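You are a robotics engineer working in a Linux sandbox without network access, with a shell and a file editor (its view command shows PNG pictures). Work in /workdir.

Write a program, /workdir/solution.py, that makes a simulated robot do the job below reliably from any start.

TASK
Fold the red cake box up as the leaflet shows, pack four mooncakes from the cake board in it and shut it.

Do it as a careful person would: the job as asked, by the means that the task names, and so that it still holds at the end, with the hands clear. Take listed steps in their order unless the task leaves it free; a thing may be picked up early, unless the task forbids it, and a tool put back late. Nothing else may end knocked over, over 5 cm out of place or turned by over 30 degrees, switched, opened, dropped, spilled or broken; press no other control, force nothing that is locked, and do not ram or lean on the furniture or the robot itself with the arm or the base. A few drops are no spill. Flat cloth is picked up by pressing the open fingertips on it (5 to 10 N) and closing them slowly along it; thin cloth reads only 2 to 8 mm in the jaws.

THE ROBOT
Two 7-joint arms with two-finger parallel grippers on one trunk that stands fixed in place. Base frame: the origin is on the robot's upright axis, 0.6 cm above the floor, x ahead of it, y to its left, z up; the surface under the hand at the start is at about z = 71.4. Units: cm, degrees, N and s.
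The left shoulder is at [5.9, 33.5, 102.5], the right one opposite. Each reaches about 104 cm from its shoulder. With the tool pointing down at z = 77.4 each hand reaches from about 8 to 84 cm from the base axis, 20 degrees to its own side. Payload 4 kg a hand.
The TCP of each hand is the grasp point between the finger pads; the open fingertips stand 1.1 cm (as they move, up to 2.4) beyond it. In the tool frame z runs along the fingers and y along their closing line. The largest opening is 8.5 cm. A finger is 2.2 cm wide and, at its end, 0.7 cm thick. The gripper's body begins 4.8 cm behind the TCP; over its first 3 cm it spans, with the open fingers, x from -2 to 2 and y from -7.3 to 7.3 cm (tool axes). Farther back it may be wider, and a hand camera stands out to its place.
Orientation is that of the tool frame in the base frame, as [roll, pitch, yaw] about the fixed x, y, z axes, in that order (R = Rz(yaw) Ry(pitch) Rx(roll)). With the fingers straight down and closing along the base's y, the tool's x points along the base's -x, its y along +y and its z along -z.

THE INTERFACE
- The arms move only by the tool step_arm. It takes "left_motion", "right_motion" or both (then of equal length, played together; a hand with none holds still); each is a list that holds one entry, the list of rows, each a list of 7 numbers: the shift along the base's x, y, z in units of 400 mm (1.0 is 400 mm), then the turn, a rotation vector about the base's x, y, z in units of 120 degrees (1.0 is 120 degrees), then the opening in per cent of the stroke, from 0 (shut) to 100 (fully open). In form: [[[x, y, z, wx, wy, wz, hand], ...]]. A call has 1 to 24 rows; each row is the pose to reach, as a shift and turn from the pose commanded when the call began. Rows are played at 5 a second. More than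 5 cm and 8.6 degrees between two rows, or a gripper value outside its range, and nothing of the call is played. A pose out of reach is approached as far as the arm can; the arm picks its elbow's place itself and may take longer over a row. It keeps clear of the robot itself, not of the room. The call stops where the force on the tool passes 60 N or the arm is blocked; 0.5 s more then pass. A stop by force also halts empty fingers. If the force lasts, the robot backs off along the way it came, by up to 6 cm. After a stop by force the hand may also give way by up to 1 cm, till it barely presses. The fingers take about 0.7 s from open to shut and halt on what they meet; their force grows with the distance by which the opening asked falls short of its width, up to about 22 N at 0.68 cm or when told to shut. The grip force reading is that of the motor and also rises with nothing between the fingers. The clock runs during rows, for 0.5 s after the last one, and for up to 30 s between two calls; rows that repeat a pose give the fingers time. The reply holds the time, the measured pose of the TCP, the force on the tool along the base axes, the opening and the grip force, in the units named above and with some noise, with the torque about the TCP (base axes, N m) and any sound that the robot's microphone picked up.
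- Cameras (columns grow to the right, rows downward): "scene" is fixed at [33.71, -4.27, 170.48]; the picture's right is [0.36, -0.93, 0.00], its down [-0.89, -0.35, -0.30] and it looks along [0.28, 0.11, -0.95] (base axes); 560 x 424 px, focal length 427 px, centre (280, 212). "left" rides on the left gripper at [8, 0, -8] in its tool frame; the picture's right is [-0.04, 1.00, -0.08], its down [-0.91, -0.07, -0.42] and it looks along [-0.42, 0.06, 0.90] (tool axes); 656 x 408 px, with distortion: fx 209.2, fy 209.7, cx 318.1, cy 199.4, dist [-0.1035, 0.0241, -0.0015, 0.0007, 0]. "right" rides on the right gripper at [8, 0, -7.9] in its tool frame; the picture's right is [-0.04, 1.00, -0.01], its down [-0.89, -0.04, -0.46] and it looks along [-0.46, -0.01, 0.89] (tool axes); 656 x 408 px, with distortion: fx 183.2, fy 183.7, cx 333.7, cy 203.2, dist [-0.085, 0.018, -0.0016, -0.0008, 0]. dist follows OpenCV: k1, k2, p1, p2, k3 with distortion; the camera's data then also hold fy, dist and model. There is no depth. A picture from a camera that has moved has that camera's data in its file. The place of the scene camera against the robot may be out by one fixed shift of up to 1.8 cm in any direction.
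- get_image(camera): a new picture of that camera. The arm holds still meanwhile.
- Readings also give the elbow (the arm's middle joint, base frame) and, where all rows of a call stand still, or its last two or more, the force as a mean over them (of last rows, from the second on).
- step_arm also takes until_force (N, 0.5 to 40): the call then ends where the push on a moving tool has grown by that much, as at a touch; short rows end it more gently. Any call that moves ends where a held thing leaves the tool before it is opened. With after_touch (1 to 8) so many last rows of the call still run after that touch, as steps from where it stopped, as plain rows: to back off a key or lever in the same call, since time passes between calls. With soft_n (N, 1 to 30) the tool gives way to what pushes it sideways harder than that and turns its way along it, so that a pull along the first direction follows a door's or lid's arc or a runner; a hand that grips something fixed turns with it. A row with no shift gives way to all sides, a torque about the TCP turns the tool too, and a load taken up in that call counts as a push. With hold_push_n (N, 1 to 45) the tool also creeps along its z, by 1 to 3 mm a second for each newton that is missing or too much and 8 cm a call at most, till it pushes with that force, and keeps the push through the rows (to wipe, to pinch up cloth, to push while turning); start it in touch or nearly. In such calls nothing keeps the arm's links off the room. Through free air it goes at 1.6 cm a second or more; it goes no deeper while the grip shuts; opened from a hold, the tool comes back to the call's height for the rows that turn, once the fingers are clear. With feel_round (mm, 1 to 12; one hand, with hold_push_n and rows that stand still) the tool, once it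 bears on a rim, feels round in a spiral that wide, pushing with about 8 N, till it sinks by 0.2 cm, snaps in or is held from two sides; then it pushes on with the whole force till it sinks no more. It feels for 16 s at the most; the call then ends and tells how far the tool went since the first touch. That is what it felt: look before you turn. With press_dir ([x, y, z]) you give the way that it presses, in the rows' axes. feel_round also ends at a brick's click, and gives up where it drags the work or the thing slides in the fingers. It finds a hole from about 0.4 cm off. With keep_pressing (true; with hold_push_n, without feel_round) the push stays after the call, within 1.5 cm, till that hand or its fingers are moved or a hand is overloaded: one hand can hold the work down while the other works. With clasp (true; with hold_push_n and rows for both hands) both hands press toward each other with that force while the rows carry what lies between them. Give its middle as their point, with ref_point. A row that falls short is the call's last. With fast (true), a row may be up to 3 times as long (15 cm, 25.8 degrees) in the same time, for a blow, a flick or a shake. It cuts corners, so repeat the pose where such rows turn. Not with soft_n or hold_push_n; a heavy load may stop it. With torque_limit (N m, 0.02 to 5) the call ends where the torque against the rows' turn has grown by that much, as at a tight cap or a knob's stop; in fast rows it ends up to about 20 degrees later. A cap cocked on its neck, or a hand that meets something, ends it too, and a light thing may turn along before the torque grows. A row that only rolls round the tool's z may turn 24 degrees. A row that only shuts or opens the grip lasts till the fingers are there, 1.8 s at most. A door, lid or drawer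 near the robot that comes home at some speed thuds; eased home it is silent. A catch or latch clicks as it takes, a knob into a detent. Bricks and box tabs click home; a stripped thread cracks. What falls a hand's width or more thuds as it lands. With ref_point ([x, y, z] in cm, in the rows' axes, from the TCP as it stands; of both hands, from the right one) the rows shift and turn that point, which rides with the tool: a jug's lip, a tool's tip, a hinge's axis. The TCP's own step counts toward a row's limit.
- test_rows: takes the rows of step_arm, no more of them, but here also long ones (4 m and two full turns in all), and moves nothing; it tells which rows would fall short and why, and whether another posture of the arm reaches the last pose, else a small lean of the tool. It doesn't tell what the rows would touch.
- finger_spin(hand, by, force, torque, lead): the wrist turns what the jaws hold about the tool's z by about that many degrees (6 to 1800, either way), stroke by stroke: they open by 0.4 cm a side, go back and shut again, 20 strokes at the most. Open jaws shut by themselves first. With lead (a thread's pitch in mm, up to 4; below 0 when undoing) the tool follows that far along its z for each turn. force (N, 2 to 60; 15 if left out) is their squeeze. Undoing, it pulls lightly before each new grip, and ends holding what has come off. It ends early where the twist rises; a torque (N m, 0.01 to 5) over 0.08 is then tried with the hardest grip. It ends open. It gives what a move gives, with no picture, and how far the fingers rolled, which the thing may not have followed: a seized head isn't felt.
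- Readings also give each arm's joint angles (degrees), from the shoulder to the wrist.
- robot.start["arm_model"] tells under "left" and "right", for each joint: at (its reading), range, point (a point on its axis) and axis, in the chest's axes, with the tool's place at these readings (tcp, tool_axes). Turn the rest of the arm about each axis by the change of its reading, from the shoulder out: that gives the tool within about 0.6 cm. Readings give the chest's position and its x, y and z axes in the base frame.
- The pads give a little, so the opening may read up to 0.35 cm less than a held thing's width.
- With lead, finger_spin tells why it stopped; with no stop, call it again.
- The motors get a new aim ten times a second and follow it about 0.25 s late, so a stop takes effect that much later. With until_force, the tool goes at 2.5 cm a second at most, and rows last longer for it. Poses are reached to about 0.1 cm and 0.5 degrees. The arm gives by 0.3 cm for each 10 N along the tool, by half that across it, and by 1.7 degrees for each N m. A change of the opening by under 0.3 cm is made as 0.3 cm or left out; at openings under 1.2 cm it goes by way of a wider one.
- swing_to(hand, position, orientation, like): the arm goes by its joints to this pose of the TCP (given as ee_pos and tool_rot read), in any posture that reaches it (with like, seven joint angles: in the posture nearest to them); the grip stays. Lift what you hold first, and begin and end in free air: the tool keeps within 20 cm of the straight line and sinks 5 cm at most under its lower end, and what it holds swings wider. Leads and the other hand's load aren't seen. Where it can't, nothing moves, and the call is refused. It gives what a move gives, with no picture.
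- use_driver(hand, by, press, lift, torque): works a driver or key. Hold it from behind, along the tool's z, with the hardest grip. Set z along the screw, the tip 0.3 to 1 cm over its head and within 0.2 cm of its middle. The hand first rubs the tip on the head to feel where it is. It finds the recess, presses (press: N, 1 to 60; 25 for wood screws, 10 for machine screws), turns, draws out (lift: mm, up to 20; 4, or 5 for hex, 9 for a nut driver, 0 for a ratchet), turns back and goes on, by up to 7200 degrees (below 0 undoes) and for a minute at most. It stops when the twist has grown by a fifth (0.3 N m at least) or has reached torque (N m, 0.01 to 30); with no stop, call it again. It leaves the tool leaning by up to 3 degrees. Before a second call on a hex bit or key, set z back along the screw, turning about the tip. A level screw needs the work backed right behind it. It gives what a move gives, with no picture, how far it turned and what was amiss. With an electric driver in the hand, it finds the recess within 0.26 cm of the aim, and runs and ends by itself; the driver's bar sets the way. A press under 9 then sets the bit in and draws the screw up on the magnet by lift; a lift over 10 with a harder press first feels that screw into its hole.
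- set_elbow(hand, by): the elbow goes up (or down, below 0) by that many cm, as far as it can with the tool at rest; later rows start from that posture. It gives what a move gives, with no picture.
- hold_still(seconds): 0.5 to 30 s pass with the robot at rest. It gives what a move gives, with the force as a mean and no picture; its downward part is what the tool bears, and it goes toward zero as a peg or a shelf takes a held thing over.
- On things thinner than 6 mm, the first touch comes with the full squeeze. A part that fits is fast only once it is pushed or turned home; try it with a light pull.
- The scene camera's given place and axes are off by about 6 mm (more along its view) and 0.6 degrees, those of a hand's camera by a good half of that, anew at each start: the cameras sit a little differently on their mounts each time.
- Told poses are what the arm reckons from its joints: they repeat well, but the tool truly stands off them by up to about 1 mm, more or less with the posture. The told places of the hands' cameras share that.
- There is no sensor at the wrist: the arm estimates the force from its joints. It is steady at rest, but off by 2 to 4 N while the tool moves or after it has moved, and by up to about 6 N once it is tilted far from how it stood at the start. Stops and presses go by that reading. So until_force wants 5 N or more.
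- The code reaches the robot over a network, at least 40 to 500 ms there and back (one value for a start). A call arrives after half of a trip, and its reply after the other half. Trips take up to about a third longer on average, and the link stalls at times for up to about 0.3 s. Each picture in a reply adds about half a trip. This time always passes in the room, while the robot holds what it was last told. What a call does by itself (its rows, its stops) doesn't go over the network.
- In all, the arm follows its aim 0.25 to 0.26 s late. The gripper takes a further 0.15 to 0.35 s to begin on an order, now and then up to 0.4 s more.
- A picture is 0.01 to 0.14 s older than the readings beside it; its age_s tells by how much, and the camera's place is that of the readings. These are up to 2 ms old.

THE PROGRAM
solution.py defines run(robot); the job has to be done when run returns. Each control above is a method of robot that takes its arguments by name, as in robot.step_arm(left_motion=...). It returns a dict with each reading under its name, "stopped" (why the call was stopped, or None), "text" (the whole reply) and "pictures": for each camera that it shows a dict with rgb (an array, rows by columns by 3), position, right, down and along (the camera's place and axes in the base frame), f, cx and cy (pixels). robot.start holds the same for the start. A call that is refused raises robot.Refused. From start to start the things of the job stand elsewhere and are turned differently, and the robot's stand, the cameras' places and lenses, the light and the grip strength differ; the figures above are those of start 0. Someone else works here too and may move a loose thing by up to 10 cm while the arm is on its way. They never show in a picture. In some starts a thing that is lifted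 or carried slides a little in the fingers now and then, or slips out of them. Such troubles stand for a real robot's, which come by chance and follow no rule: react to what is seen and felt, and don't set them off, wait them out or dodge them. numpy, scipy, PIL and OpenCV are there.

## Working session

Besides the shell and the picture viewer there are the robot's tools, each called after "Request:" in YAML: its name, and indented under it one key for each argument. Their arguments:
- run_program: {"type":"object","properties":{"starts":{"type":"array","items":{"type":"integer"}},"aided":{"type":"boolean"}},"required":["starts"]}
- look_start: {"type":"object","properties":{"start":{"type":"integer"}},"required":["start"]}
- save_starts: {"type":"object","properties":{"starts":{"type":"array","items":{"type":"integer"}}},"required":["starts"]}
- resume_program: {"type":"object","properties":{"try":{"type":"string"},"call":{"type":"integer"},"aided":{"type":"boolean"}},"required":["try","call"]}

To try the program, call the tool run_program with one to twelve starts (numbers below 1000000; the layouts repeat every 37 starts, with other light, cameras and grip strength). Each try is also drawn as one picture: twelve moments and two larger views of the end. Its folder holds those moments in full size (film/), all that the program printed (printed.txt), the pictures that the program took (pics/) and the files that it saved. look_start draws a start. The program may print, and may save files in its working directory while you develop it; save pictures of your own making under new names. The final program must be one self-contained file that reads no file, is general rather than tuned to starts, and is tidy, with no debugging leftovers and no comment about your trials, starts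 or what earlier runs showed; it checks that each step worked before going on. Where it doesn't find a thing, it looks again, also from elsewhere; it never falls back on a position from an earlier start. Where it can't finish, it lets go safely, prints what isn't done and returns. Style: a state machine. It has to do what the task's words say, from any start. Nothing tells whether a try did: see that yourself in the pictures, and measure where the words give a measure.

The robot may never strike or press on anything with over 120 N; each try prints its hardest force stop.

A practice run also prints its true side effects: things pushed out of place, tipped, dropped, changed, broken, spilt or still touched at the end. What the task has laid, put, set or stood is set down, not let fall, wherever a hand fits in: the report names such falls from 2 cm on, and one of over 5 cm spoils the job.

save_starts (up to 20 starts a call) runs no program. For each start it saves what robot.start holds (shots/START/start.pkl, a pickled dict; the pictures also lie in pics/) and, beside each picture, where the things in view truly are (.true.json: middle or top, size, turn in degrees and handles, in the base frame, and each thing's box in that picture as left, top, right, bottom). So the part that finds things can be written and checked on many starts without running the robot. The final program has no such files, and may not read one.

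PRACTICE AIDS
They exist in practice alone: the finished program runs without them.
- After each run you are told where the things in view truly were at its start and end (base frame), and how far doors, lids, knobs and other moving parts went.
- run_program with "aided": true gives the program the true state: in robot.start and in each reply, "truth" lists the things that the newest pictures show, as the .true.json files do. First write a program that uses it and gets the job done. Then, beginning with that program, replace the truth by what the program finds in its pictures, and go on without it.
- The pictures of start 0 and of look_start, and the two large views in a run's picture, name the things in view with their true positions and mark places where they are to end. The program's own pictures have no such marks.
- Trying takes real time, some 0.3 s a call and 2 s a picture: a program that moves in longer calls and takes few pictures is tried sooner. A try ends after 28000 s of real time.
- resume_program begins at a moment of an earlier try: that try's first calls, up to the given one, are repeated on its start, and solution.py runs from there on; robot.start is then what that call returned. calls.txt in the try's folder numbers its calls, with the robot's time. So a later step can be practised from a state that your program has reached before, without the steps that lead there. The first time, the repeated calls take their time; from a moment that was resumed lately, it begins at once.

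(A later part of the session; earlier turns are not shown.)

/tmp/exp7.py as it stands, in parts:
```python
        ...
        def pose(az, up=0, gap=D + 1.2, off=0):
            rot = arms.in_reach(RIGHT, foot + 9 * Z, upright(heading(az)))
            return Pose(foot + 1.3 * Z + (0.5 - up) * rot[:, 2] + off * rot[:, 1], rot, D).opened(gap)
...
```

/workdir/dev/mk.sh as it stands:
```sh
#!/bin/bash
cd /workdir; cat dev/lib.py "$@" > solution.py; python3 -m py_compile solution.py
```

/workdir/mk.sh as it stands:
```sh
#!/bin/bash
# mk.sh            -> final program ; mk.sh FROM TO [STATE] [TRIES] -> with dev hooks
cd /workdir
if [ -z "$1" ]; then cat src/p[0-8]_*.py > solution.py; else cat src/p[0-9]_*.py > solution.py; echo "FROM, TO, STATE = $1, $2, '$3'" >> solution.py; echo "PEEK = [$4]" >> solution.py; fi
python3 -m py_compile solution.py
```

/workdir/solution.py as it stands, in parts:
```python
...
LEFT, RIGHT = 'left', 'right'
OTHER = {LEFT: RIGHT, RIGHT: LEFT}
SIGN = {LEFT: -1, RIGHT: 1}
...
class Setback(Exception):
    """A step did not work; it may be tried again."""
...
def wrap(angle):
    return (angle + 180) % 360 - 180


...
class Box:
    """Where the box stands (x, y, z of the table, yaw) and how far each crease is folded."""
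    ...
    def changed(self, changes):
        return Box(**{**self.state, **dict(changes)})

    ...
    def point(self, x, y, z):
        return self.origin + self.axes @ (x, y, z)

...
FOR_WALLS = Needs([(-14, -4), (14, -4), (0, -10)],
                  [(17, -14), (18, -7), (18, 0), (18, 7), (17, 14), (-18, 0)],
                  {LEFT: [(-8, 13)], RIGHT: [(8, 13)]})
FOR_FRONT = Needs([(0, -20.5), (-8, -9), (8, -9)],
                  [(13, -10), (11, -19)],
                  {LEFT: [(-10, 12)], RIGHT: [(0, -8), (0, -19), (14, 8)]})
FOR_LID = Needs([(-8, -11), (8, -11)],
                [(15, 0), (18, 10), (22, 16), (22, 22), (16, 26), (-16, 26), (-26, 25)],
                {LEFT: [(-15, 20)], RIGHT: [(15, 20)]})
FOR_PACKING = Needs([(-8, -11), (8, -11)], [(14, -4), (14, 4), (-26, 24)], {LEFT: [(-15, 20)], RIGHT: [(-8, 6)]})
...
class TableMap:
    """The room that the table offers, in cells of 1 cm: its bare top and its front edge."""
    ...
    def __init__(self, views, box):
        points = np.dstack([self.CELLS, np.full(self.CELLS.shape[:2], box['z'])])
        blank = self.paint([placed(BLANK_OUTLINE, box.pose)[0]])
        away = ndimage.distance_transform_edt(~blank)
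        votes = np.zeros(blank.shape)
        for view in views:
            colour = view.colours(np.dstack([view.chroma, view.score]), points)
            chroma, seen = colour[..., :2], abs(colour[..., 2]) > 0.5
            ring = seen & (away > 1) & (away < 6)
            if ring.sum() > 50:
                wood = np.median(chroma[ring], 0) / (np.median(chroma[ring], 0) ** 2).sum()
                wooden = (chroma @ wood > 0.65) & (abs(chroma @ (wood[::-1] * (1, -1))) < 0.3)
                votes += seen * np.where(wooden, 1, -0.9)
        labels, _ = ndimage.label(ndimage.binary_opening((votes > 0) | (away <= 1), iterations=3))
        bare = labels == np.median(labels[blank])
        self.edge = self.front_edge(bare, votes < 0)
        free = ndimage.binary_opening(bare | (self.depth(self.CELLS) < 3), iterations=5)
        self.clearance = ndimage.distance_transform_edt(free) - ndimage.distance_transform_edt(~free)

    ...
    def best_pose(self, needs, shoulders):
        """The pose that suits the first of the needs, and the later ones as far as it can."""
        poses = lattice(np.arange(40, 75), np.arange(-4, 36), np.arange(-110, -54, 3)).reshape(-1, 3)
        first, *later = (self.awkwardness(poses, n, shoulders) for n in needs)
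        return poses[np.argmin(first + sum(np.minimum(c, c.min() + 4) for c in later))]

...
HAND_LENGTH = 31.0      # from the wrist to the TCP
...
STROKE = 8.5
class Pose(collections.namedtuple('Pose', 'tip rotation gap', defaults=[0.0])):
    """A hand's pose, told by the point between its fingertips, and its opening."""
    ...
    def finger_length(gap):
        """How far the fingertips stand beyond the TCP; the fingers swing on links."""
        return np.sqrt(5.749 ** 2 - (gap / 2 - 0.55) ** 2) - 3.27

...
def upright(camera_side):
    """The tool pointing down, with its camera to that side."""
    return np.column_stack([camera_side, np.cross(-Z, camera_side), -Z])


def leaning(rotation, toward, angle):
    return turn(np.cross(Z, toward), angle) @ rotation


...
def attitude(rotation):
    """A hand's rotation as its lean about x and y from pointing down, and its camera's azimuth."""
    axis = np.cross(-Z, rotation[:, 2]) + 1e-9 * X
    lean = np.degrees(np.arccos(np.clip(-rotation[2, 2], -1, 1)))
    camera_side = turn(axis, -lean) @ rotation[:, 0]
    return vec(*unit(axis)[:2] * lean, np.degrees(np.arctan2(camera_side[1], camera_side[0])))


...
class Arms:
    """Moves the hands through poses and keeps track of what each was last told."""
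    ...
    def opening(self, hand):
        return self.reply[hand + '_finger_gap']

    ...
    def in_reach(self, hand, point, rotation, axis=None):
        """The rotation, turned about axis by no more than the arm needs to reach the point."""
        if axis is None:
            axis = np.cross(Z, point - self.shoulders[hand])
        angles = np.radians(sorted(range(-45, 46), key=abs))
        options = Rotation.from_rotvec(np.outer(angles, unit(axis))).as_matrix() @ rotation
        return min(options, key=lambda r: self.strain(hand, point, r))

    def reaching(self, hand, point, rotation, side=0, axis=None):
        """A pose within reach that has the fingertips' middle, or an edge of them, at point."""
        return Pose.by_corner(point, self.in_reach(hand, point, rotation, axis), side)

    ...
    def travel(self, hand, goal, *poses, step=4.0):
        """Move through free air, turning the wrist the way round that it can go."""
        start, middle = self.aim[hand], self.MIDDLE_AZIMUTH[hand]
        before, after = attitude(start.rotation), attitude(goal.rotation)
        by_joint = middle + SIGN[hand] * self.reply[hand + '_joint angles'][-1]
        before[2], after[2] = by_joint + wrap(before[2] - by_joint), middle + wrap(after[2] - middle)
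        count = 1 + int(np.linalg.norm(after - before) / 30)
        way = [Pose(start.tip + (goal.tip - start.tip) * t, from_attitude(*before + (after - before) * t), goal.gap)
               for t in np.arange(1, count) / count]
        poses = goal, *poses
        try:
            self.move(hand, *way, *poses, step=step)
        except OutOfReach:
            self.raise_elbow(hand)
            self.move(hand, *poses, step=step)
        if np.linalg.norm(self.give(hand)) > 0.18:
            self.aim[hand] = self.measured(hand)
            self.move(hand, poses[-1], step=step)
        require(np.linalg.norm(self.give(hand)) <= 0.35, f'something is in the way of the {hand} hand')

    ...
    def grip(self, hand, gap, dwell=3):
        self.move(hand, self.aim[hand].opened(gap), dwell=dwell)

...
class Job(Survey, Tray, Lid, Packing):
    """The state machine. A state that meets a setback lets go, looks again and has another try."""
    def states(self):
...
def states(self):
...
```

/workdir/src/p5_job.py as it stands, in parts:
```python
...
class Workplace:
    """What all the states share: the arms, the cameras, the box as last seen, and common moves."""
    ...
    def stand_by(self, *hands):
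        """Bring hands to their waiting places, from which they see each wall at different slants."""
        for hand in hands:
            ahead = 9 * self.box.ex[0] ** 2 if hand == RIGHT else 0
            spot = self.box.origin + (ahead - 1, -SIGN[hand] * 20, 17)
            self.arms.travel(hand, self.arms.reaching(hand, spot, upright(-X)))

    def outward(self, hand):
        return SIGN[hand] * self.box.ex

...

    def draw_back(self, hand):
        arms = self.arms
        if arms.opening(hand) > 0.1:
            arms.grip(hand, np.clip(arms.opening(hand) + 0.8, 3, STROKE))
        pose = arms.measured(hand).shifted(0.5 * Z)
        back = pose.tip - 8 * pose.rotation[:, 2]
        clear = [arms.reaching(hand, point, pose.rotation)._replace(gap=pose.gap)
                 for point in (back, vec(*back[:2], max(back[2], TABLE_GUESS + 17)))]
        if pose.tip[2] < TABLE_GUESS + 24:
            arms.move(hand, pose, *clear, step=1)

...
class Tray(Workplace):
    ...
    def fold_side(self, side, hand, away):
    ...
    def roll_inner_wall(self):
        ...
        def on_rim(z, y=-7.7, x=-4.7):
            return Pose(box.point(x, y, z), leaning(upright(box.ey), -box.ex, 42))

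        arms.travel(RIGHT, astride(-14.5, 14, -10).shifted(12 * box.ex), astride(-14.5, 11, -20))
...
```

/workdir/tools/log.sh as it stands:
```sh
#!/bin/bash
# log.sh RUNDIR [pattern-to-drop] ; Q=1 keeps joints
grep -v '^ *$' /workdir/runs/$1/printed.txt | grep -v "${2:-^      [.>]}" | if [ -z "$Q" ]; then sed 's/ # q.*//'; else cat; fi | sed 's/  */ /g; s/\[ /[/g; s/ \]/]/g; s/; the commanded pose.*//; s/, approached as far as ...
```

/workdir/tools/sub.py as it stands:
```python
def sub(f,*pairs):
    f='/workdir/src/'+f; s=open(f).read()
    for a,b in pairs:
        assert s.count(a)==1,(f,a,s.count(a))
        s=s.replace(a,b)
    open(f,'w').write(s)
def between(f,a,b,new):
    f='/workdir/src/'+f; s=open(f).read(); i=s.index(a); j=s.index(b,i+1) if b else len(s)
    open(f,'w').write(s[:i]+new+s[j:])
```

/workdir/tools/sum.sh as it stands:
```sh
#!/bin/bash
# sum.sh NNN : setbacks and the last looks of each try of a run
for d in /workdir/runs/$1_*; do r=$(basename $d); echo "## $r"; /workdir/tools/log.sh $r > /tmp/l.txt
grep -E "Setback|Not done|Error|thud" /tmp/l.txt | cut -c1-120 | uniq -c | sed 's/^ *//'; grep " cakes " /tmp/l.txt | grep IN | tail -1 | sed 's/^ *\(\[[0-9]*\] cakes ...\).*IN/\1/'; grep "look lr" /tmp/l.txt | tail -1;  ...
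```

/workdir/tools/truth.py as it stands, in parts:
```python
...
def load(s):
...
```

View /workdir/runs/083_start130/film.png

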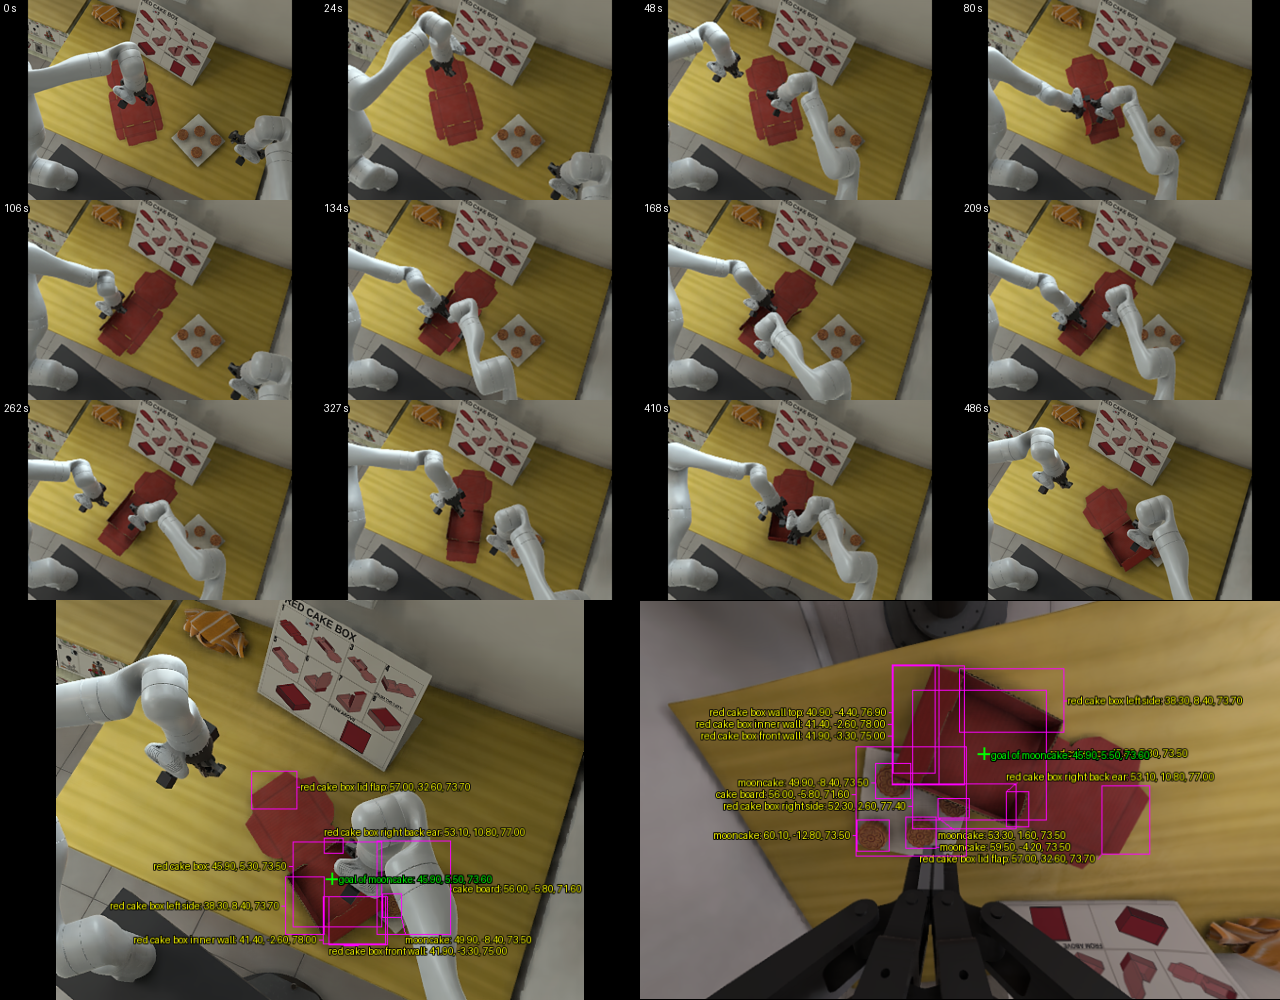

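```bash
cd /workdir && cat > /tmp/r1.py <<'E'
import pickle,glob
exec(open('/workdir/solution.py').read().split('# ======================= development')[0])
f=sorted(glob.glob('/workdir/shots/*/start.pkl'))[0]
st=pickle.load(open(f,'rb'))
class R: start=st
a=Arms(R); print(a.shoulders, st['arm_model']['left']['range'])
for x,y,yaw in ((46.9,19.1,-61.7),(46,21.9,-68.9),(44.7,10.9,-82.8),(47.6,11.9,-89),(42,25,-60),(40,30,-55),(42,25,-90)):
    box=Box(x=x,y=y,z=71.4,yaw=yaw)
    out=[]
    for p in ((-7,-7.7,11),(-4.7,-7.7,6),(-4.7,-7.2,3),(-4.7,-7.2,12)):
        rot=leaning(upright(box.ey), -box.ex, 42); pt=box.point(*p)
        w=pt-rot[:,2]*(HAND_LENGTH+Pose.finger_length(0))
        d=np.linalg.norm(w-a.shoulders[LEFT])
        ang=[np.degrees(Rotation.from_matrix(a.in_reach(LEFT,pt,rot,ax)@rot.T).as_rotvec()@ax).round() for ax in (box.ey,box.ex,Z)]
        out.append((round(d,1),ang))
    print((x,y,yaw),out)
E
python3 /tmp/r1.py | sed 's/np.float64//g'
```

```text
{'left': array([  5.89,  33.51, 102.49]), 'right': array([  5.93, -33.55, 102.49])} [[-175.0, 175.0], [-126.0, 126.0], [-175.0, 175.0], [2.0, 145.0], [-175.0, 175.0], [-117.0, 117.0], [-175.0, 175.0]]
(46.9, 19.1, -61.7) [((22.3), [(17.0), (-10.0), (-10.0)]), ((22.2), [(18.0), (-10.0), (-10.0)]), ((22.9), [(18.0), (-8.0), (-9.0)]), ((23.4), [(11.0), (-7.0), (-8.0)])]
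(46, 21.9, -68.9) [((26.3), [(0.0), (0.0), (0.0)]), ((25.6), [(-6.0), (-1.0), (-2.0)]), ((26.3), [(0.0), (0.0), (0.0)]), ((26.7), [(0.0), (0.0), (0.0)])]
(44.7, 10.9, -82.8) [((28.5), [(0.0), (0.0), (0.0)]), ((28.0), [(0.0), (0.0), (0.0)]), ((28.7), [(0.0), (0.0), (0.0)]), ((29.0), [(0.0), (0.0), (0.0)])]
(47.6, 11.9, -89) [((34.7), [(0.0), (0.0), (0.0)]), ((34.0), [(0.0), (0.0), (0.0)]), ((34.6), [(0.0), (0.0), (0.0)]), ((34.9), [(0.0), (0.0), (0.0)])]
(42, 25, -60) [((20.3), [(31.0), (-15.0), (-16.0)]), ((19.4), [(-29.0), (-16.0), (-18.0)]), ((20.1), [(-23.0), (-14.0), (-16.0)]), ((20.7), [(25.0), (-14.0), (-15.0)])]
(40, 30, -55) [((20.1), [(-29.0), (-16.0), (-18.0)]), ((18.8), [(-27.0), (-18.0), (-20.0)]), ((19.6), [(-22.0), (-16.0), (-18.0)]), ((20.1), [(32.0), (-15.0), (-17.0)])]
(42, 25, -90) [((35.6), [(0.0), (0.0), (0.0)]), ((33.9), [(0.0), (0.0), (0.0)]), ((34.5), [(0.0), (0.0), (0.0)]), ((34.8), [(0.0), (0.0), (0.0)])]
```

```bash
cd /workdir && python3 - <<'E'
exec(open('tools/sub.py').read())
sub('p5_job.py',
("""            return Pose(box.point(x, y, z), leaning(upright(box.ey), -box.ex, 42))
""","""            return arms.reaching(LEFT, box.point(x, y, z), leaning(upright(box.ey), -box.ex, 42), axis=Z)
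"""),
("""    def draw_back(self, hand):
        arms = self.arms
        if arms.opening(hand) > 0.1:
            arms.grip(hand, np.clip(arms.opening(hand) + 0.8, 3, STROKE))
""","""    def draw_back(self, hand):
        \"\"\"Open and withdraw a hand; it opens wide where folded card may spring back against it.\"\"\"
        arms = self.arms
        if arms.opening(hand) > 0.1:
            arms.grip(hand, np.clip(arms.opening(hand) + 0.8, 8 if self.in_work else 3, STROKE), dwell=6)
"""))
E
./mk.sh 0 20; cat > /tmp/dry.py <<'E'
import pickle,glob,sys
src=open('/workdir/solution.py').read().split('# ======================= development')[0]
exec(src)
def require(c,t): pass
f=sorted(glob.glob('/workdir/shots/*/start.pkl'))[0]
st=pickle.load(open(f,'rb'))
class R: start=st; Refused=KeyError
REC=[]
def play(self,paths,**kw):
    for h,rows in paths.items():
        for p in rows:
            REC.append((h,np.linalg.norm(p.tcp-p.rotation[:,2]*HAND_LENGTH-self.shoulders[h])))
        self.aim[h]=rows[-1]
        az=attitude(rows[-1].rotation)[2]; m=self.MIDDLE_AZIMUTH[h]
        self.reply=dict(self.reply); self.reply[h+'_joint angles']=[SIGN[h]*wrap(az-m)]
Arms.play=play; Arms.wait=lambda s,t:None
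_m=Arms.measured
Arms.measured=lambda s,h: s.aim[h] if s.aim[h].tip is not None else _m(s,h)
Arms.opening=lambda s,h:1.0
Workplace.look=lambda s,*a,**k:s.box
def test(pose,group):
    j=Job(R); out={}
    j.box=Box(x=pose[0],y=pose[1],yaw=pose[2],z=71.4)
    j.stand_by(LEFT,RIGHT)
    S=list(j.states().items())
    for i in group:
        REC.clear()
        if i==5:
            for side in OTHER: j.box=j.box.changed({side+' side':40}); j.fold_side(side,side,-j.outward(side))
        else:
            if i==11: j.box=j.box.changed({'front':20})
            if i>14: j.box=j.box.changed({'back':35})
            S[i][1]()
        for h in OTHER:
            d=[x for k,x in REC if k==h]
            if min(d)<24.5 or max(d)>71.6: out[i,h[0]]=(round(min(d),1),round(max(d),1))
    return out
a=Arms(R); seen={}
for f in sorted(glob.glob('/workdir/runs/*/state3.pkl'))[::-1]:
    n=int(f.split('start')[1].split('/')[0].split('_')[0]); 
    if seen.get(n%37,0)>=2: continue
    d,b,t,_=pickle.load(open(f,'rb'))
    if not t or 'clearance' not in t: continue
    seen[n%37]=seen.get(n%37,0)+1
    T=TableMap.__new__(TableMap); vars(T).update(t)
    for needs,g in (((FOR_WALLS,FOR_FRONT,FOR_LID),range(5,10)),((FOR_FRONT,FOR_LID),(11,12)),((FOR_LID,FOR_PACKING),range(14,18)),((FOR_PACKING,),(20,))):
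        p=T.best_pose(needs,a.shoulders); o=test(p,g)
        if o: print(n%37,f.split('/')[-2],p,str(o).replace('np.float64',''))
print(sorted(seen))
E
timeout 560 python3 /tmp/dry.py 2>&1 | tail -50
```

```text
5 071_start5 [  55.   25. -104.] {(14, 'r'): ((65.0), (71.7))}
5 062_start5 [  55.   25. -104.] {(14, 'r'): ((65.0), (71.7))}
[0, 1, 2, 3, 4, 5, 6, 7, 8, 9, 10, 11, 12, 13, 14, 15, 16, 17, 18, 19, 20, 21, 22, 23, 24, 25, 26, 27, 28, 29, 30, 31, 32, 33, 34, 35, 36]
```

```bash
cd /workdir && cat src/p1_vision.py src/p1_x_cakes.py; ./mk.sh; python3 -m pyflakes solution.py 2>&1 | head; awk 'length>120' solution.py | wc -l; wc solution.py
```

```text
# ------------------------------------------------------------------------------------ vision

class View:
    """A hand camera's picture. mount is the camera's shift and turn against its told place."""

    def __init__(self, picture, mount):
        self.rgb = np.asarray(picture['rgb'], np.float32)
        self.told = vec(*picture['position']), vec(*(picture[k] for k in ('right', 'down', 'along')))
        self.focal = vec(picture['f'], picture['fy'])
        self.centre = vec(picture['cx'], picture['cy'])
        self.dist = k1, k2, _, _, k3 = vec(*picture['dist'])
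        r2 = np.arange(0, 18, 0.1)  # the lens model folds back on itself far outside the picture
        self.widest = r2[np.minimum.accumulate(np.polyval([7 * k3, 5 * k2, 3 * k1, 1], r2)) > 0.3].max()
        self.set_mount(mount)
        red, green, blue = np.log(cv2.GaussianBlur(self.rgb, (0, 0), 0.7) + 6).transpose(2, 0, 1)
        self.chroma = np.stack([red - green, blue - green], -1)
        self.redness = self.chroma @ np.float32([1, 0.25])
        self.dark = np.maximum(red, green) < np.percentile(red, 80) - 0.85
        self.set_red_level(0.65)

    def set_mount(self, mount):
        position, axes = self.told
        self.eye = position + mount[:3] @ axes
        self.axes = Rotation.from_rotvec(np.radians(mount[3:])).as_matrix() @ axes

    def set_red_level(self, level):
        """Score each pixel: 1 for the box's red, 0 for a gripper's black, -1 for all else."""
        self.red_level = level
        self.score = np.where(self.redness > level, 1, np.where(self.dark, 0, -1)).astype(np.float32)

    def project(self, points):
        local = (points - self.eye) @ self.axes.T
        x, y = np.moveaxis(local[..., :2] / np.maximum(local[..., 2:], 0.5), -1, 0).clip(-3, 3)
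        k1, k2, p1, p2, k3 = self.dist
        r2 = np.minimum(x * x + y * y, self.widest)
        gain = 1 + r2 * (k1 + r2 * (k2 + r2 * k3))
        bent = [x * gain + 2 * p1 * x * y + p2 * (r2 + 2 * x * x),
                y * gain + 2 * p2 * x * y + p1 * (r2 + 2 * y * y)]
        return np.stack(bent, -1) * self.focal + self.centre

    def aimed_at(self, height):
        """Where the camera's axis comes down to this height."""
        return self.eye + self.axes[2] * (height - self.eye[2]) / self.axes[2, 2]

    def colours(self, image, points, outside=np.nan):
        """What an image of several channels holds where these points of the room appear."""
        pixels = self.project(points)
        return np.stack([sample(c, pixels, outside) for c in np.moveaxis(image, -1, 0)], -1)

    def silhouette(self, box):
        mask = np.zeros(self.score.shape, np.uint8)
        for rim in box.rims(self.eye)[0]:
            cv2.fillPoly(mask, [np.round(self.project(rim) * 8).astype(np.int32)], 1, shift=3)
        return mask.astype(np.float32)

    def outline(self, box):
        """The model's rim points that lie on its silhouette: index, pixel and outward normal."""
        points, directions = map(np.vstack, box.rims(self.eye))
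        pixels = self.project(points)
        normals = unit(self.project(points + 0.05 * directions) - pixels + 1e-9)[:, ::-1] * (1, -1)
        steps = vec(-8, -2.5, 2.5, 8)[:, None, None]
        covered = sample(self.silhouette(box), pixels + steps * normals, np.nan)
        step = covered[:2].mean(0) - covered[2:].mean(0)
        index = np.flatnonzero(abs(step) > 0.8)
        return index, pixels[index], normals[index] * np.sign(step[index, None])

    def match_edges(self, box, span):
        """Pair the model's outline with the nearest red edges, up to span pixels away.

        Gives index, edge pixel and normal of each pair, and how many points lie in plain sight.
        """
        index, pixels, normals = self.outline(box)
        steps = np.arange(-span - 3, span + 4.0)
        lines = pixels[:, None] + steps[:, None] * normals[:, None]
        over = sample(self.redness, lines, np.nan) - self.red_level
        dark = sample(self.dark.astype(np.float32), lines, 1) > 0.5
        crossing = ((over[:, :-5] > 0) & (over[:, 2:-3] > 0) & (over[:, 3:-2] <= 0)
                    & (over[:, 5:] <= 0) & ~dark[:, 5:])
        at = np.where(crossing, abs(steps[2:-3] + 0.5), np.inf).argmin(1) + 2
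        rows = np.flatnonzero(crossing.any(1))
        inner, outer = over[rows, at[rows]], over[rows, at[rows] + 1]
        offset = steps[at[rows]] + inner / (inner - outer)
        in_sight = np.count_nonzero(~dark[:, span + 6] | crossing.any(1))
        return index[rows], pixels[rows] + offset[:, None] * normals[rows], normals[rows], in_sight

    def misfit(self, box, match):
        index, edges, normals, _ = match
        pixels = self.project(np.vstack(box.rims(self.eye)[0])[index])
        return ((pixels - edges) * normals).sum(1)

    def agreement(self, box):
        """The share of the model's visible outline that lies on a red edge of the picture."""
        match = self.match_edges(box, 4)
        return np.count_nonzero(abs(self.misfit(box, match)) < 3) / max(match[3], 25)


def sample(image, pixels, outside=0.0, order=1):
    return ndimage.map_coordinates(image, [pixels[..., 1], pixels[..., 0]], order=order, cval=outside)


def search_pose(view, box, shift, twist, step):
    """Try poses within shift and twist of the box's; keep the one that best covers the red."""
    rims, directions = box.rims(view.eye)
    inside = np.vstack([(0.6 * rim + 0.4 * rim.mean(0))[::5] for rim in rims])
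    points = np.vstack(rims)[::2]
    across = unit(np.cross(np.vstack(directions)[::2], points - view.eye)) * step
    beside = np.vstack([points + across, points - across])
    beside = beside[sample(view.silhouette(box), view.project(beside), 1) == 0]
    local = (np.vstack([inside, beside]) - box.origin) @ box.axes
    weights = np.r_[np.ones(len(inside)), -np.ones(len(beside))]
    shifts = np.arange(-shift, shift + 0.01, step)
    best, best_score = box.pose, -np.inf
    for yaw in np.arange(-twist, twist + 0.01, 4 * step):
        poses = box.pose + lattice(shifts, shifts, [yaw]).reshape(-1, 3)
        heights = np.broadcast_to(local[:, 2:] + box['z'], (len(poses), len(local), 1))
        pixels = view.project(np.concatenate([placed(local, poses), heights], -1))
        scores = sample(view.score, pixels, order=0) @ weights
        if scores.max() > best_score:
            best, best_score = poses[scores.argmax()], scores.max()
    return box.moved_to(best)


def search_folds(views, box, ranges):
    """Try the fold angles in ranges (crease -> angles); keep those that best cover the red."""
    def merit(angles):
        surprise = sum(abs(angle - box[name]) for name, angle in zip(ranges, angles))
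        guess = box.changed(zip(ranges, angles))
        return sum((view.silhouette(guess) * view.score).sum() for view in views) - 2 * surprise

    return box.changed(zip(ranges, max(itertools.product(*ranges.values()), key=merit)))


def refine(views, box, doubts, mount=None, spans=(14, 8, 4, 3)):
    """Fit the values named in doubts (name -> how far off it may be) to the red edges.

    With a mount given, the camera's mount is fitted too. Gives the box and the mount.
    """
    prior = vec(*(box[name] for name in doubts))
    sigma = vec(*doubts.values())
    if mount is not None:
        prior, sigma = np.r_[prior, mount], np.r_[sigma, np.full(6, 0.5)]

    def unpack(offsets):
        values = prior + offsets * sigma
        if mount is not None:
            for view in views:
                view.set_mount(values[len(doubts):])
        return box.changed(zip(doubts, values))

    def residuals(offsets, matches):
        guess = unpack(offsets)
        return np.concatenate([v.misfit(guess, m) for v, m in zip(views, matches)])

    offsets = np.zeros(len(prior))
    for span in spans:
        matches = [view.match_edges(unpack(offsets), span) for view in views]
        errors = residuals(offsets, matches)
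        slopes = np.array([residuals(offsets + 1e-3 * d, matches) - errors
                           for d in np.eye(len(prior))]) * 1e3
        step = np.zeros(len(prior))
        for scale in np.geomspace(span, span / 4, 6):
            weighted = slopes / (1 + ((errors + step @ slopes) / scale) ** 2) / (3 * span)
            step = -np.linalg.solve(weighted @ slopes.T + np.eye(len(prior)), weighted @ errors + offsets)
        offsets += step
    return unpack(offsets), (prior + offsets * sigma)[len(doubts):]


POSE_DOUBT = {'x': 3, 'y': 3, 'yaw': 10}


def learn_red_level(view, box):
    """The redness that parts the flat blank from the table round it."""
    mask = view.silhouette(box) > 0
    card = ndimage.binary_erosion(mask, iterations=5) & ~view.dark
    table = ndimage.binary_dilation(mask, iterations=20) & ~mask & ~view.dark
    if not (card.any() and table.any()):
        return view.red_level
    return (np.median(view.redness[card]) + np.median(view.redness[table])) / 2


def find_blank(view, table_z):
    """Search the whole table under this camera for the flat blank."""
    lit = view.redness[~view.dark]
    view.set_red_level((np.median(lit) + np.percentile(lit, 97)) / 2)
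    middle = view.aimed_at(table_z)
    across = np.degrees(np.arctan2(view.axes[0, 1], view.axes[0, 0])) + 90
    box = search_pose(view, Box(x=middle[0], y=middle[1], z=table_z, yaw=across), 34, 180, 2)
    box = search_pose(view, box, 2, 8, 1)
    view.set_red_level(learn_red_level(view, box))
    box = refine([view], box, {**POSE_DOUBT, 'z': 2})[0]
    return box.changed({'yaw': wrap(box['yaw'] + 90) - 90})


CAKE_RADIUS, CAKE_HEIGHT, BOARD = 2.5, 2.6, 1.2
SIGHT, CELL = 36, 0.4   # how far around its aim a picture is searched, and in what steps
ROUND = polar(np.arange(0, 360, 15)).T
Cake = collections.namedtuple('Cake', 'foot radius doubts')
Patch = collections.namedtuple('Patch', 'place colour surroundings patterned')


def colour_gap(a, b):
    """How unlike two cake colours are; their blue is faint, and counts for less."""
    return np.linalg.norm((a - b) * (1, 0.6), axis=-1)


def level_grid(middle, reach, step):
    span = np.arange(-round(reach / step), round(reach / step) + 1) * step
    return lattice(span, span, [0])[:, :, 0] + middle


def ring(grid, radius):
    """For each cell of a grid, the values that lie on a circle around it."""
    return np.array([np.roll(grid, step, (0, 1)) for step in np.round(ROUND * radius / CELL).astype(int)])


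def relief(view, cells):
    """The fine play of light and shade on a level grid, such as a cake's pattern makes."""
    light = np.log(view.colours(view.rgb, cells, 0).sum(-1) + 18)
    return ndimage.gaussian_filter(light, 1) - ndimage.gaussian_filter(light, 2.5)


def is_patterned(view, top):
    cells = level_grid(top, 2.5, CELL / 3)
    return np.median(abs(relief(view, cells)[np.linalg.norm(cells - top, axis=-1) < 1.5])) > 0.009


def rate_tops(view, middle, colour):
    """Rate each cell as the middle of a cake's top by its pattern, which shows even on wood of its colour."""
    cells = level_grid(middle, SIGHT, CELL / 3)
    slopes = np.stack(np.gradient(relief(view, cells)), -1) @ polar(np.arange(0, 180, 30))
    busy = ndimage.gaussian_filter(abs(slopes), (3, 3, 0)).min(-1)
    chroma = ndimage.gaussian_filter(view.colours(view.chroma, cells, 9), (2, 2, 0))
    like = (np.clip(busy / 0.005 - 1, 0, 1) * np.clip(2 - colour_gap(chroma, colour) / 0.15, 0, 1))[::3, ::3]
    return ndimage.uniform_filter(like, 9) - np.median(ring(like, 3.7), 0)


def spot_cakes(view, height, colour=None):
    """Find round patches of a cake's size at this height, the clearest first.

    With no colour given, a patch has to be golden brown against something pale.
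    """
    middle, to_top = view.aimed_at(height), CAKE_HEIGHT / 2 * Z
    cells = level_grid(middle, SIGHT, CELL)
    chroma = view.colours(view.chroma, cells)

    def unlike(a, b):
        return np.clip(np.linalg.norm(a - b, axis=-1) / 0.2 - 0.5, 0, 1)

    inner, outer = ring(chroma, 1.6), ring(chroma, 3.7)
    own = np.median(inner, 0)
    score = unlike(outer, own).mean(0) - unlike(inner, own).mean(0) / 3
    score -= ndimage.uniform_filter(1 - abs(sample(view.score, view.project(cells), order=0)), 18) / 2
    if colour is None:
        redder, bluer = np.moveaxis(own - outer, -1, 0)
        pale = np.clip(np.minimum(redder, -2 * bluer - redder) / 0.2, 0, 1).mean(0)
        score -= np.maximum(0.8 - pale, 0) / 2
    else:
        score -= np.maximum(colour_gap(own, colour) - 0.12, 0)
        score = np.maximum(score, rate_tops(view, middle + to_top, colour) - 0.03)
    score, found = np.nan_to_num(score), []
    while score.max() > 0.8:
        i, j = np.unravel_index(score.argmax(), score.shape)
        near = np.linalg.norm(cells - cells[i, j], axis=-1) < 4
        place = cells[near & (score > score[i, j] - 0.1)].mean(0)
        found.append(Patch(place, own[i, j], outer[:, i, j], is_patterned(view, place + to_top)))
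        score[near] = 0
    return found


def typical_cake(view, height):
    """A patch to tell cakes by: the clearest that bears a pattern and has its like near it."""
    patches = [patch for patch in spot_cakes(view, height) if patch.patterned]

    def alike(a, b):
        return a is not b and colour_gap(a.colour, b.colour) < 0.15 and np.linalg.norm(a.place - b.place) < 18

    return next((a for a in patches if any(alike(a, b) for b in patches)), None)


def measure_cake(view, foot):
    """The foot and radius of an upright cylinder, fitted to the cake that stands at about this place."""
    radius, steps = CAKE_RADIUS, np.arange(-1.2, 1.21, 0.05)
    spokes = np.column_stack([polar(np.arange(0, 360, 5)).T, np.zeros(72)])
    terms = np.column_stack([spokes[:, :2], np.ones(72)])
    for _ in range(3):
        rim = foot + radius * spokes
        rim[:, 2] += CAKE_HEIGHT * (((rim - view.eye) * spokes).sum(1) > 0)
        chroma = view.colours(view.chroma, rim[:, None] + steps[:, None] * spokes[:, None], 0)
        slope = np.linalg.norm(ndimage.gaussian_filter(chroma, (1, 2, 0), order=(0, 1, 0)), axis=-1)
        offsets, weights = steps[(slope / (1 + steps ** 2)).argmax(1)], slope.max(1) / slope.max()
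        shift = optimize.least_squares(lambda p: weights * (terms @ p - offsets), np.zeros(3),
                                       loss='soft_l1', f_scale=0.05).x
        foot, radius = foot + vec(*shift[:2], 0), radius + shift[2]
    return foot, radius


python3.13: No module named pyflakes
0
 1610  9225 78228 solution.py
```

```bash
cd /workdir && ./mk.sh 12 20 "083_start130:12:20" && cat >> solution.py <<'E'
_lo = Workplace.lift_off; ONCE = [1]
def lift_off(self, hand):
    _lo(self, hand)
    if ONCE and NOW[0] == 12: ONCE.pop(); raise Setback('injected')
Workplace.lift_off = lift_off
E
```

```text
(no output)
```

Request:
resume_program:
  try: "083_start130"
  call: 205
  aided: true

```text
start 130: the program ran to its end; ended at 1324 s after 607 calls; force stops 0; side effects: none; picture: runs/084_start130/film.png
truly, at the start (base frame, cm): red cake box middle [50.7, 28.6, 71.2], turned -40.0 degrees; mooncake middle [60.1, -12.8, 73.5], turned -153.0 degrees; red cake box inside top [50.8, 28.8, 71.3], turned -40.0 degrees; mooncake middle [53.3, 1.6, 73.5], turned -74.0 degrees; mooncake middle [59.5, -4.2, 73.5], turned 59.0 degrees; mooncake middle [49.9, -8.4, 73.5], turned 18.0 degrees; cake board middle [56.0, -5.8, 71.6], turned -103.0 degrees; red cake box front wall middle [44.0, 20.8, 71.2], turned to -0.0 degrees (shut 90.0, open 0.0); red cake box wall top middle [42.4, 18.9, 71.2], turned to -0.0 degrees (shut 90.0, open 0.0); red cake box right front ear middle [51.3, 14.3, 71.2], turned to -0.0 degrees (shut 90.0, open 0.0); red cake box right side middle [58.2, 22.3, 71.2], turned to 0.0 degrees (shut 90.0, open 0.0); red cake box inner wall middle [40.8, 17.0, 71.2], turned to 0.0 degrees (shut 90.0, open 0.0);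 red cake box left front ear middle [36.4, 26.9, 71.2], turned to -0.0 degrees (shut 90.0, open 0.0); red cake box left side middle [43.2, 35.0, 71.2], turned to 0.0 degrees (shut 90.0, open 0.0); red cake box back wall middle [57.3, 36.5, 71.2], turned to -0.0 degrees (shut 90.0, open 0.0); red cake box right back ear middle [64.8, 30.2, 71.2], turned to 0.0 degrees (shut 90.0, open 0.0)
truly, at the end (base frame, cm): red cake box middle [46.7, 20.1, 71.2], turned -89.0 degrees; red cake box inside top [46.9, 20.1, 71.3], turned -89.0 degrees; red cake box left lid wing middle [47.0, 27.3, 73.9], turned to 91.6 degrees (shut 90.0, open 0.0); red cake box right lid wing middle [47.3, 12.9, 73.9], turned to 90.5 degrees (shut 90.0, open 0.0); red cake box left side middle [46.6, 27.8, 73.3], turned to 90.2 degrees (shut 90.0, open 0.0); red cake box right side middle [46.9, 12.4, 73.3], turned to 89.0 degrees (shut 90.0, open 0.0); cake board middle [56.0, -5.8, 71.6], turned -103.0 degrees; red cake box lid middle [47.4, 20.1, 75.6], turned to 92.3 degrees (shut 90.0, open 0.0); red cake box wall top middle [38.9, 20.0, 75.5], turned to 87.8 degrees (shut 90.0, open 0.0); red cake box lid flap middle [39.7, 20.0, 74.0], turned to 87.0 degrees (shut 90.0, open 0.0); red cake box inner wall middle [39.3, 20.0, 73.4], turned to 91.2 degrees (shut 90.0, open 0.0); red cake box front wall middle [38.5, 20.0, 73.3], turned to 89.3 degrees (shut 90.0, open 0.0); red cake box back wall middle [55.0, 20.3, 73.3], turned to 87.0 degrees (shut 90.0, open 0.0); cake box leaflet middle [88.2, 33.1, 84.3], turned -90.0 degrees
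truly, parts that move: red cake box front wall turns from 90 (shut) to 0 (open) degrees: -0 at the start, -0 to 91.2 on the way, 89.3 at the end; red cake box wall top turns from 90 (shut) to 0 (open) degrees: -0 at the start, -0 to 91.6 on the way, 87.8 at the end; red cake box right front ear turns from 90 (shut) to 0 (open) degrees: -0 at the start, -50.7 to 157.5 on the way, 89.5 at the end; red cake box right side turns from 90 (shut) to 0 (open) degrees: 0 at the start, 0 to 152.3 on the way, 89 at the end; red cake box inner wall turns from 90 (shut) to 0 (open) degrees: 0 at the start, 0 to 128.9 on the way, 91.2 at the end; red cake box left front ear turns from 90 (shut) to 0 (open) degrees: -0 at the start, -24 to 158.6 on the way, 89.5 at the end; red cake box left side turns from 90 (shut) to 0 (open) degrees: 0 at the start, 0 to 144.7 on the way, 90.2 at the end; red cake box back wall turns from 90 (shut) to 0 (open) degrees: -0 at the start, -0.8 to 90.6 on the way, 87 at the end
```

```bash
cd /workdir && sed -n '/injected/,/=== 13/p' runs/084_start130/printed.txt | grep -v '!! stopped' | cut -c1-130 | head -50; W=300 tools/sum.sh 084; ./mk.sh
```

```text
Setback at "roll the inner wall in": injected
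      .[226] l [-3.7  3.9 19.5] give [ 0.06 -0.03 -0.15] gap 0.0 51.7 # q [-46  60 -83  93  36  72 158] el [ 30  60 124]
      .[227] r [ 2.6 -7.5  4.3] give [-0.16  0.31  1.41] gap 8.06 0.8 # q [ 26  56 -27  85   1  37  77] el [ 38 -19 126]
      .[228] r [ 5.5 -7.6 17.4] give [-0.1  -0.05  0.03] gap 8.03 0.1 # q [ 21  44 -30  81  -1  53  76] el [ 33 -23 133]
      .[229] l [-18.1   8.7  16.9] give [-0.01 -0.   -0.09] gap 0.0 51.4 # q [-53  45 -74 105  47  68 143] el [ 23  57 133]
      .[230] r [18.  -8.7 17. ] give [-0.08 -0.09  0.04] gap 0.0 39.7 # q [ 17  42 -36  80  25  66 124] el [ 33 -26 134]
 [232] look lr [ 48.8  19.7 -60.3] err [0.03 0.28] 0.4 ag [0.66 0.54 0.77 0.89] fr=51/52 ri=3/23 in=93/75 
=== 12 roll the inner wall in (after call 232)
      .[233] r [17.8 -8.9 17. ] give [-0.12 -0.02 -0.01] gap 0.0 39.3 # q [ 18  44 -36  76  26  68 125] el [ 34 -25 133]
      .[234] l [-1.1  1.6 11.8] give [ 0.12 -0.04 -0.18] gap 0.0 51.5 # q [-41  65 -76  97  43  62 154] el [ 34  58 121]
      .[235] l [-1.3  1.7 12. ] give [-0.08  0.06  0.02] gap 0.0 51.0 # q [-41  65 -76  97  43  62 154] el [ 34  59 121]
 [236] look r [ 48.7  19.8 -60.5] err [-0.07  0.19] 0.3 ag [0.96] ri=3/23 in=93/75 
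      .[237] l [-1.2  1.6  1. ] give [-0.01 -0.04 -0.03] gap 0.0 50.8 # q [-39  74 -68 100  53  52 153] el [ 37  59 114]
      .[238] l [-1.1  1.6  0.3] give [0.04 0.05 1.78] gap 0.0 51.3 # q [-39  75 -67 100  53  51 154] el [ 37  59 114]
 [239] look r [ 48.8  19.7 -60.6] err [-0.07  0.15] 0.0 ag [0.91] ri=3/23 in=93/75 
      .[240] r [  2.3 -16.6  10.6] give [-0.04 -0.03  0.02] gap 4.42 0.1 # q [ 25  36 -28 119  -2   3  81] el [ 29 -23 137]
      .[241] r [ 2.3 -7.2  4.6] give [-0.04 -0.05  0.02] gap 4.42 1.0 # q [ 27  50 -24 111   0 -11  88] el [ 35 -19 130]
      .[242] r [ 2.3 -6.8  4.3] give [-0.03 -0.18 -0.03] gap 3.65 0.8 # q [ 26  50 -24 106   0  -1  87] el [ 35 -19 130]
      .[243] r [ 2.3 -6.9  4. ] give [-0.03 -0.17  0.36] gap 3.2 3.1 # q [ 25  51 -25 101   0   8  86] el [ 36 -20 129]
      .[244] r [ 2.3 -7.1  3.4] give [-0.05 -0.06  0.33] gap 2.72 2.7 # q [ 26  53 -24  91  -2  25  84] el [ 37 -19 128]
      .[246] r [ 2.3 -7.3  3.1] give [ 0.01 -0.05  0.4 ] gap 2.08 1.9 # q [ 27  57 -24  79  -3  42  82] el [ 38 -18 125]
      .[247] r [ 2.3 -7.6  3.1] give [0.02 0.01 0.11] gap 2.37 0.3 # q [ 29  69 -23  53  -4  72  77] el [ 40 -14 118]
      .[248] r [ 2.3 -7.7  3.2] give [0.01 0.04 0.17] gap 2.24 6.8 # q [ 31  74 -22  42  -5  84  75] el [ 41 -13 114]
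      .[249] r [ 2.3 -7.9  3.3] give [-0.01  0.11  0.51] gap 1.82 21.2 # q [ 31  74 -22  41  -5  85  76] el [ 41 -13 114]
      .[250] r [ 2.2 -7.9  2.6] give [-0.1   0.11  0.13] gap 1.89 21.2 # q [ 29  69 -23  54  -4  72  78] el [ 40 -14 118]
      .[251] r [ 2.2 -7.9  2.6] give [-0.08 -0.03  0.79] gap 0.96 26.5 # q [ 26  58 -25  80  -2  40  82] el [ 38 -18 125]
      .[252] l [-1.3  1.5  0.8] give [ 0.02 -0.02 -0.14] gap 0.0 50.8 # q [-38  74 -67 100  53  52 153] el [ 37  59 115]
      .[253] l [-1.3  1.5 11.9] give [ 0.04 -0.03 -0.11] gap 0.0 51.4 # q [-41  65 -76  97  43  62 154] el [ 34  58 121]
      .[255] l [-4.6 -7.7  5.8] give [ 0.06 -0.03 -0.22] gap 0.0 51.6 # q [-56  64 -57 140 -33 -12  31] el [ 27  64 121]
      .[256] l [-4.7 -7.7  6. ] give [-0.04 -0.02  0.02] gap 0.0 51.8 # q [-55  63 -57 141 -34 -13  31] el [ 27  64 122]
      .[257] l [-4.7 -7.5  5.1] give [-0.03 -0.28  0.81] gap 0.0 51.0 # q [-55  66 -57 141 -32 -14  31] el [ 27  65 120]
      .[258] l [-4.7 -7.5  5.1] give [-0.04 -0.26  1.67] gap 0.0 50.9 # q [-56  66 -57 141 -32 -14  31] el [ 27  65 120]
      .[259] l [-4.7 -7.5  5.1] give [-0.03 -0.27  1.69] gap 0.0 51.0 # q [-56  66 -57 141 -32 -14  31] el [ 27  65 120]
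   [260] !! heard: click, click
      .[260] r [ 2.3 -7.9  2.2] give [-0.03 -0.07  0.05] gap 2.91 0.0 # q [ 26  58 -24  81  -2  40  82] el [ 38 -18 125]
      .[261] r [14.2 -7.9 14.2] give [-0.07 -0.1   0.12] gap 2.91 0.0 # q [ 13  47 -27  79  -4  57  90] el [ 36 -27 132]
      .[262] l [-4.8 -7.1  5.8] give [-0.04  0.05  0.04] gap 0.0 51.4 # q [-55  63 -57 141 -33 -13  30] el [ 27  64 122]
      .[263] l [-4.8 -7.1 12.1] give [-0.05  0.06  0.09] gap 0.0 51.0 # q [-58  47 -60 140 -38   1  26] el [ 22  59 131]
      .[265] l [-18.    9.1  17.1] give [-0.1   0.08  0.07] gap 0.0 51.3 # q [-50  44 -69 101  44  68 148] el [ 24  56 133]
      .[266] r [17.9 -8.9 17. ] give [-0.06 -0.08 -0.01] gap 0.0 49.5 # q [ 20  43 -32  76  23  67 127] el [ 33 -24 133]
 [268] look lr [ 49.1  19.6 -59.9] err [0.11 0.12] 0.5 ag [0.93 0.89] fr=90/89 ri=87/90 in=93/89 
=== 13 make room for the lid (after call 268)
## 084_start130
1 Setback at "roll the inner wall in": injected
1 Setback at "pack the cakes": the box has been moved
[784] cakes 4/4 [-3. 3.2 1.6] [3.3 3.4 1.6] [-3.1 -2.9 1.6] [3.2 -3. 1.6]
 [812] look lr [46.9 20.1 -88.1] err [0. 0.12] 0.8 ag [0.93 0.86] ba=85/nan li=94/92 fl=90/nan 
```

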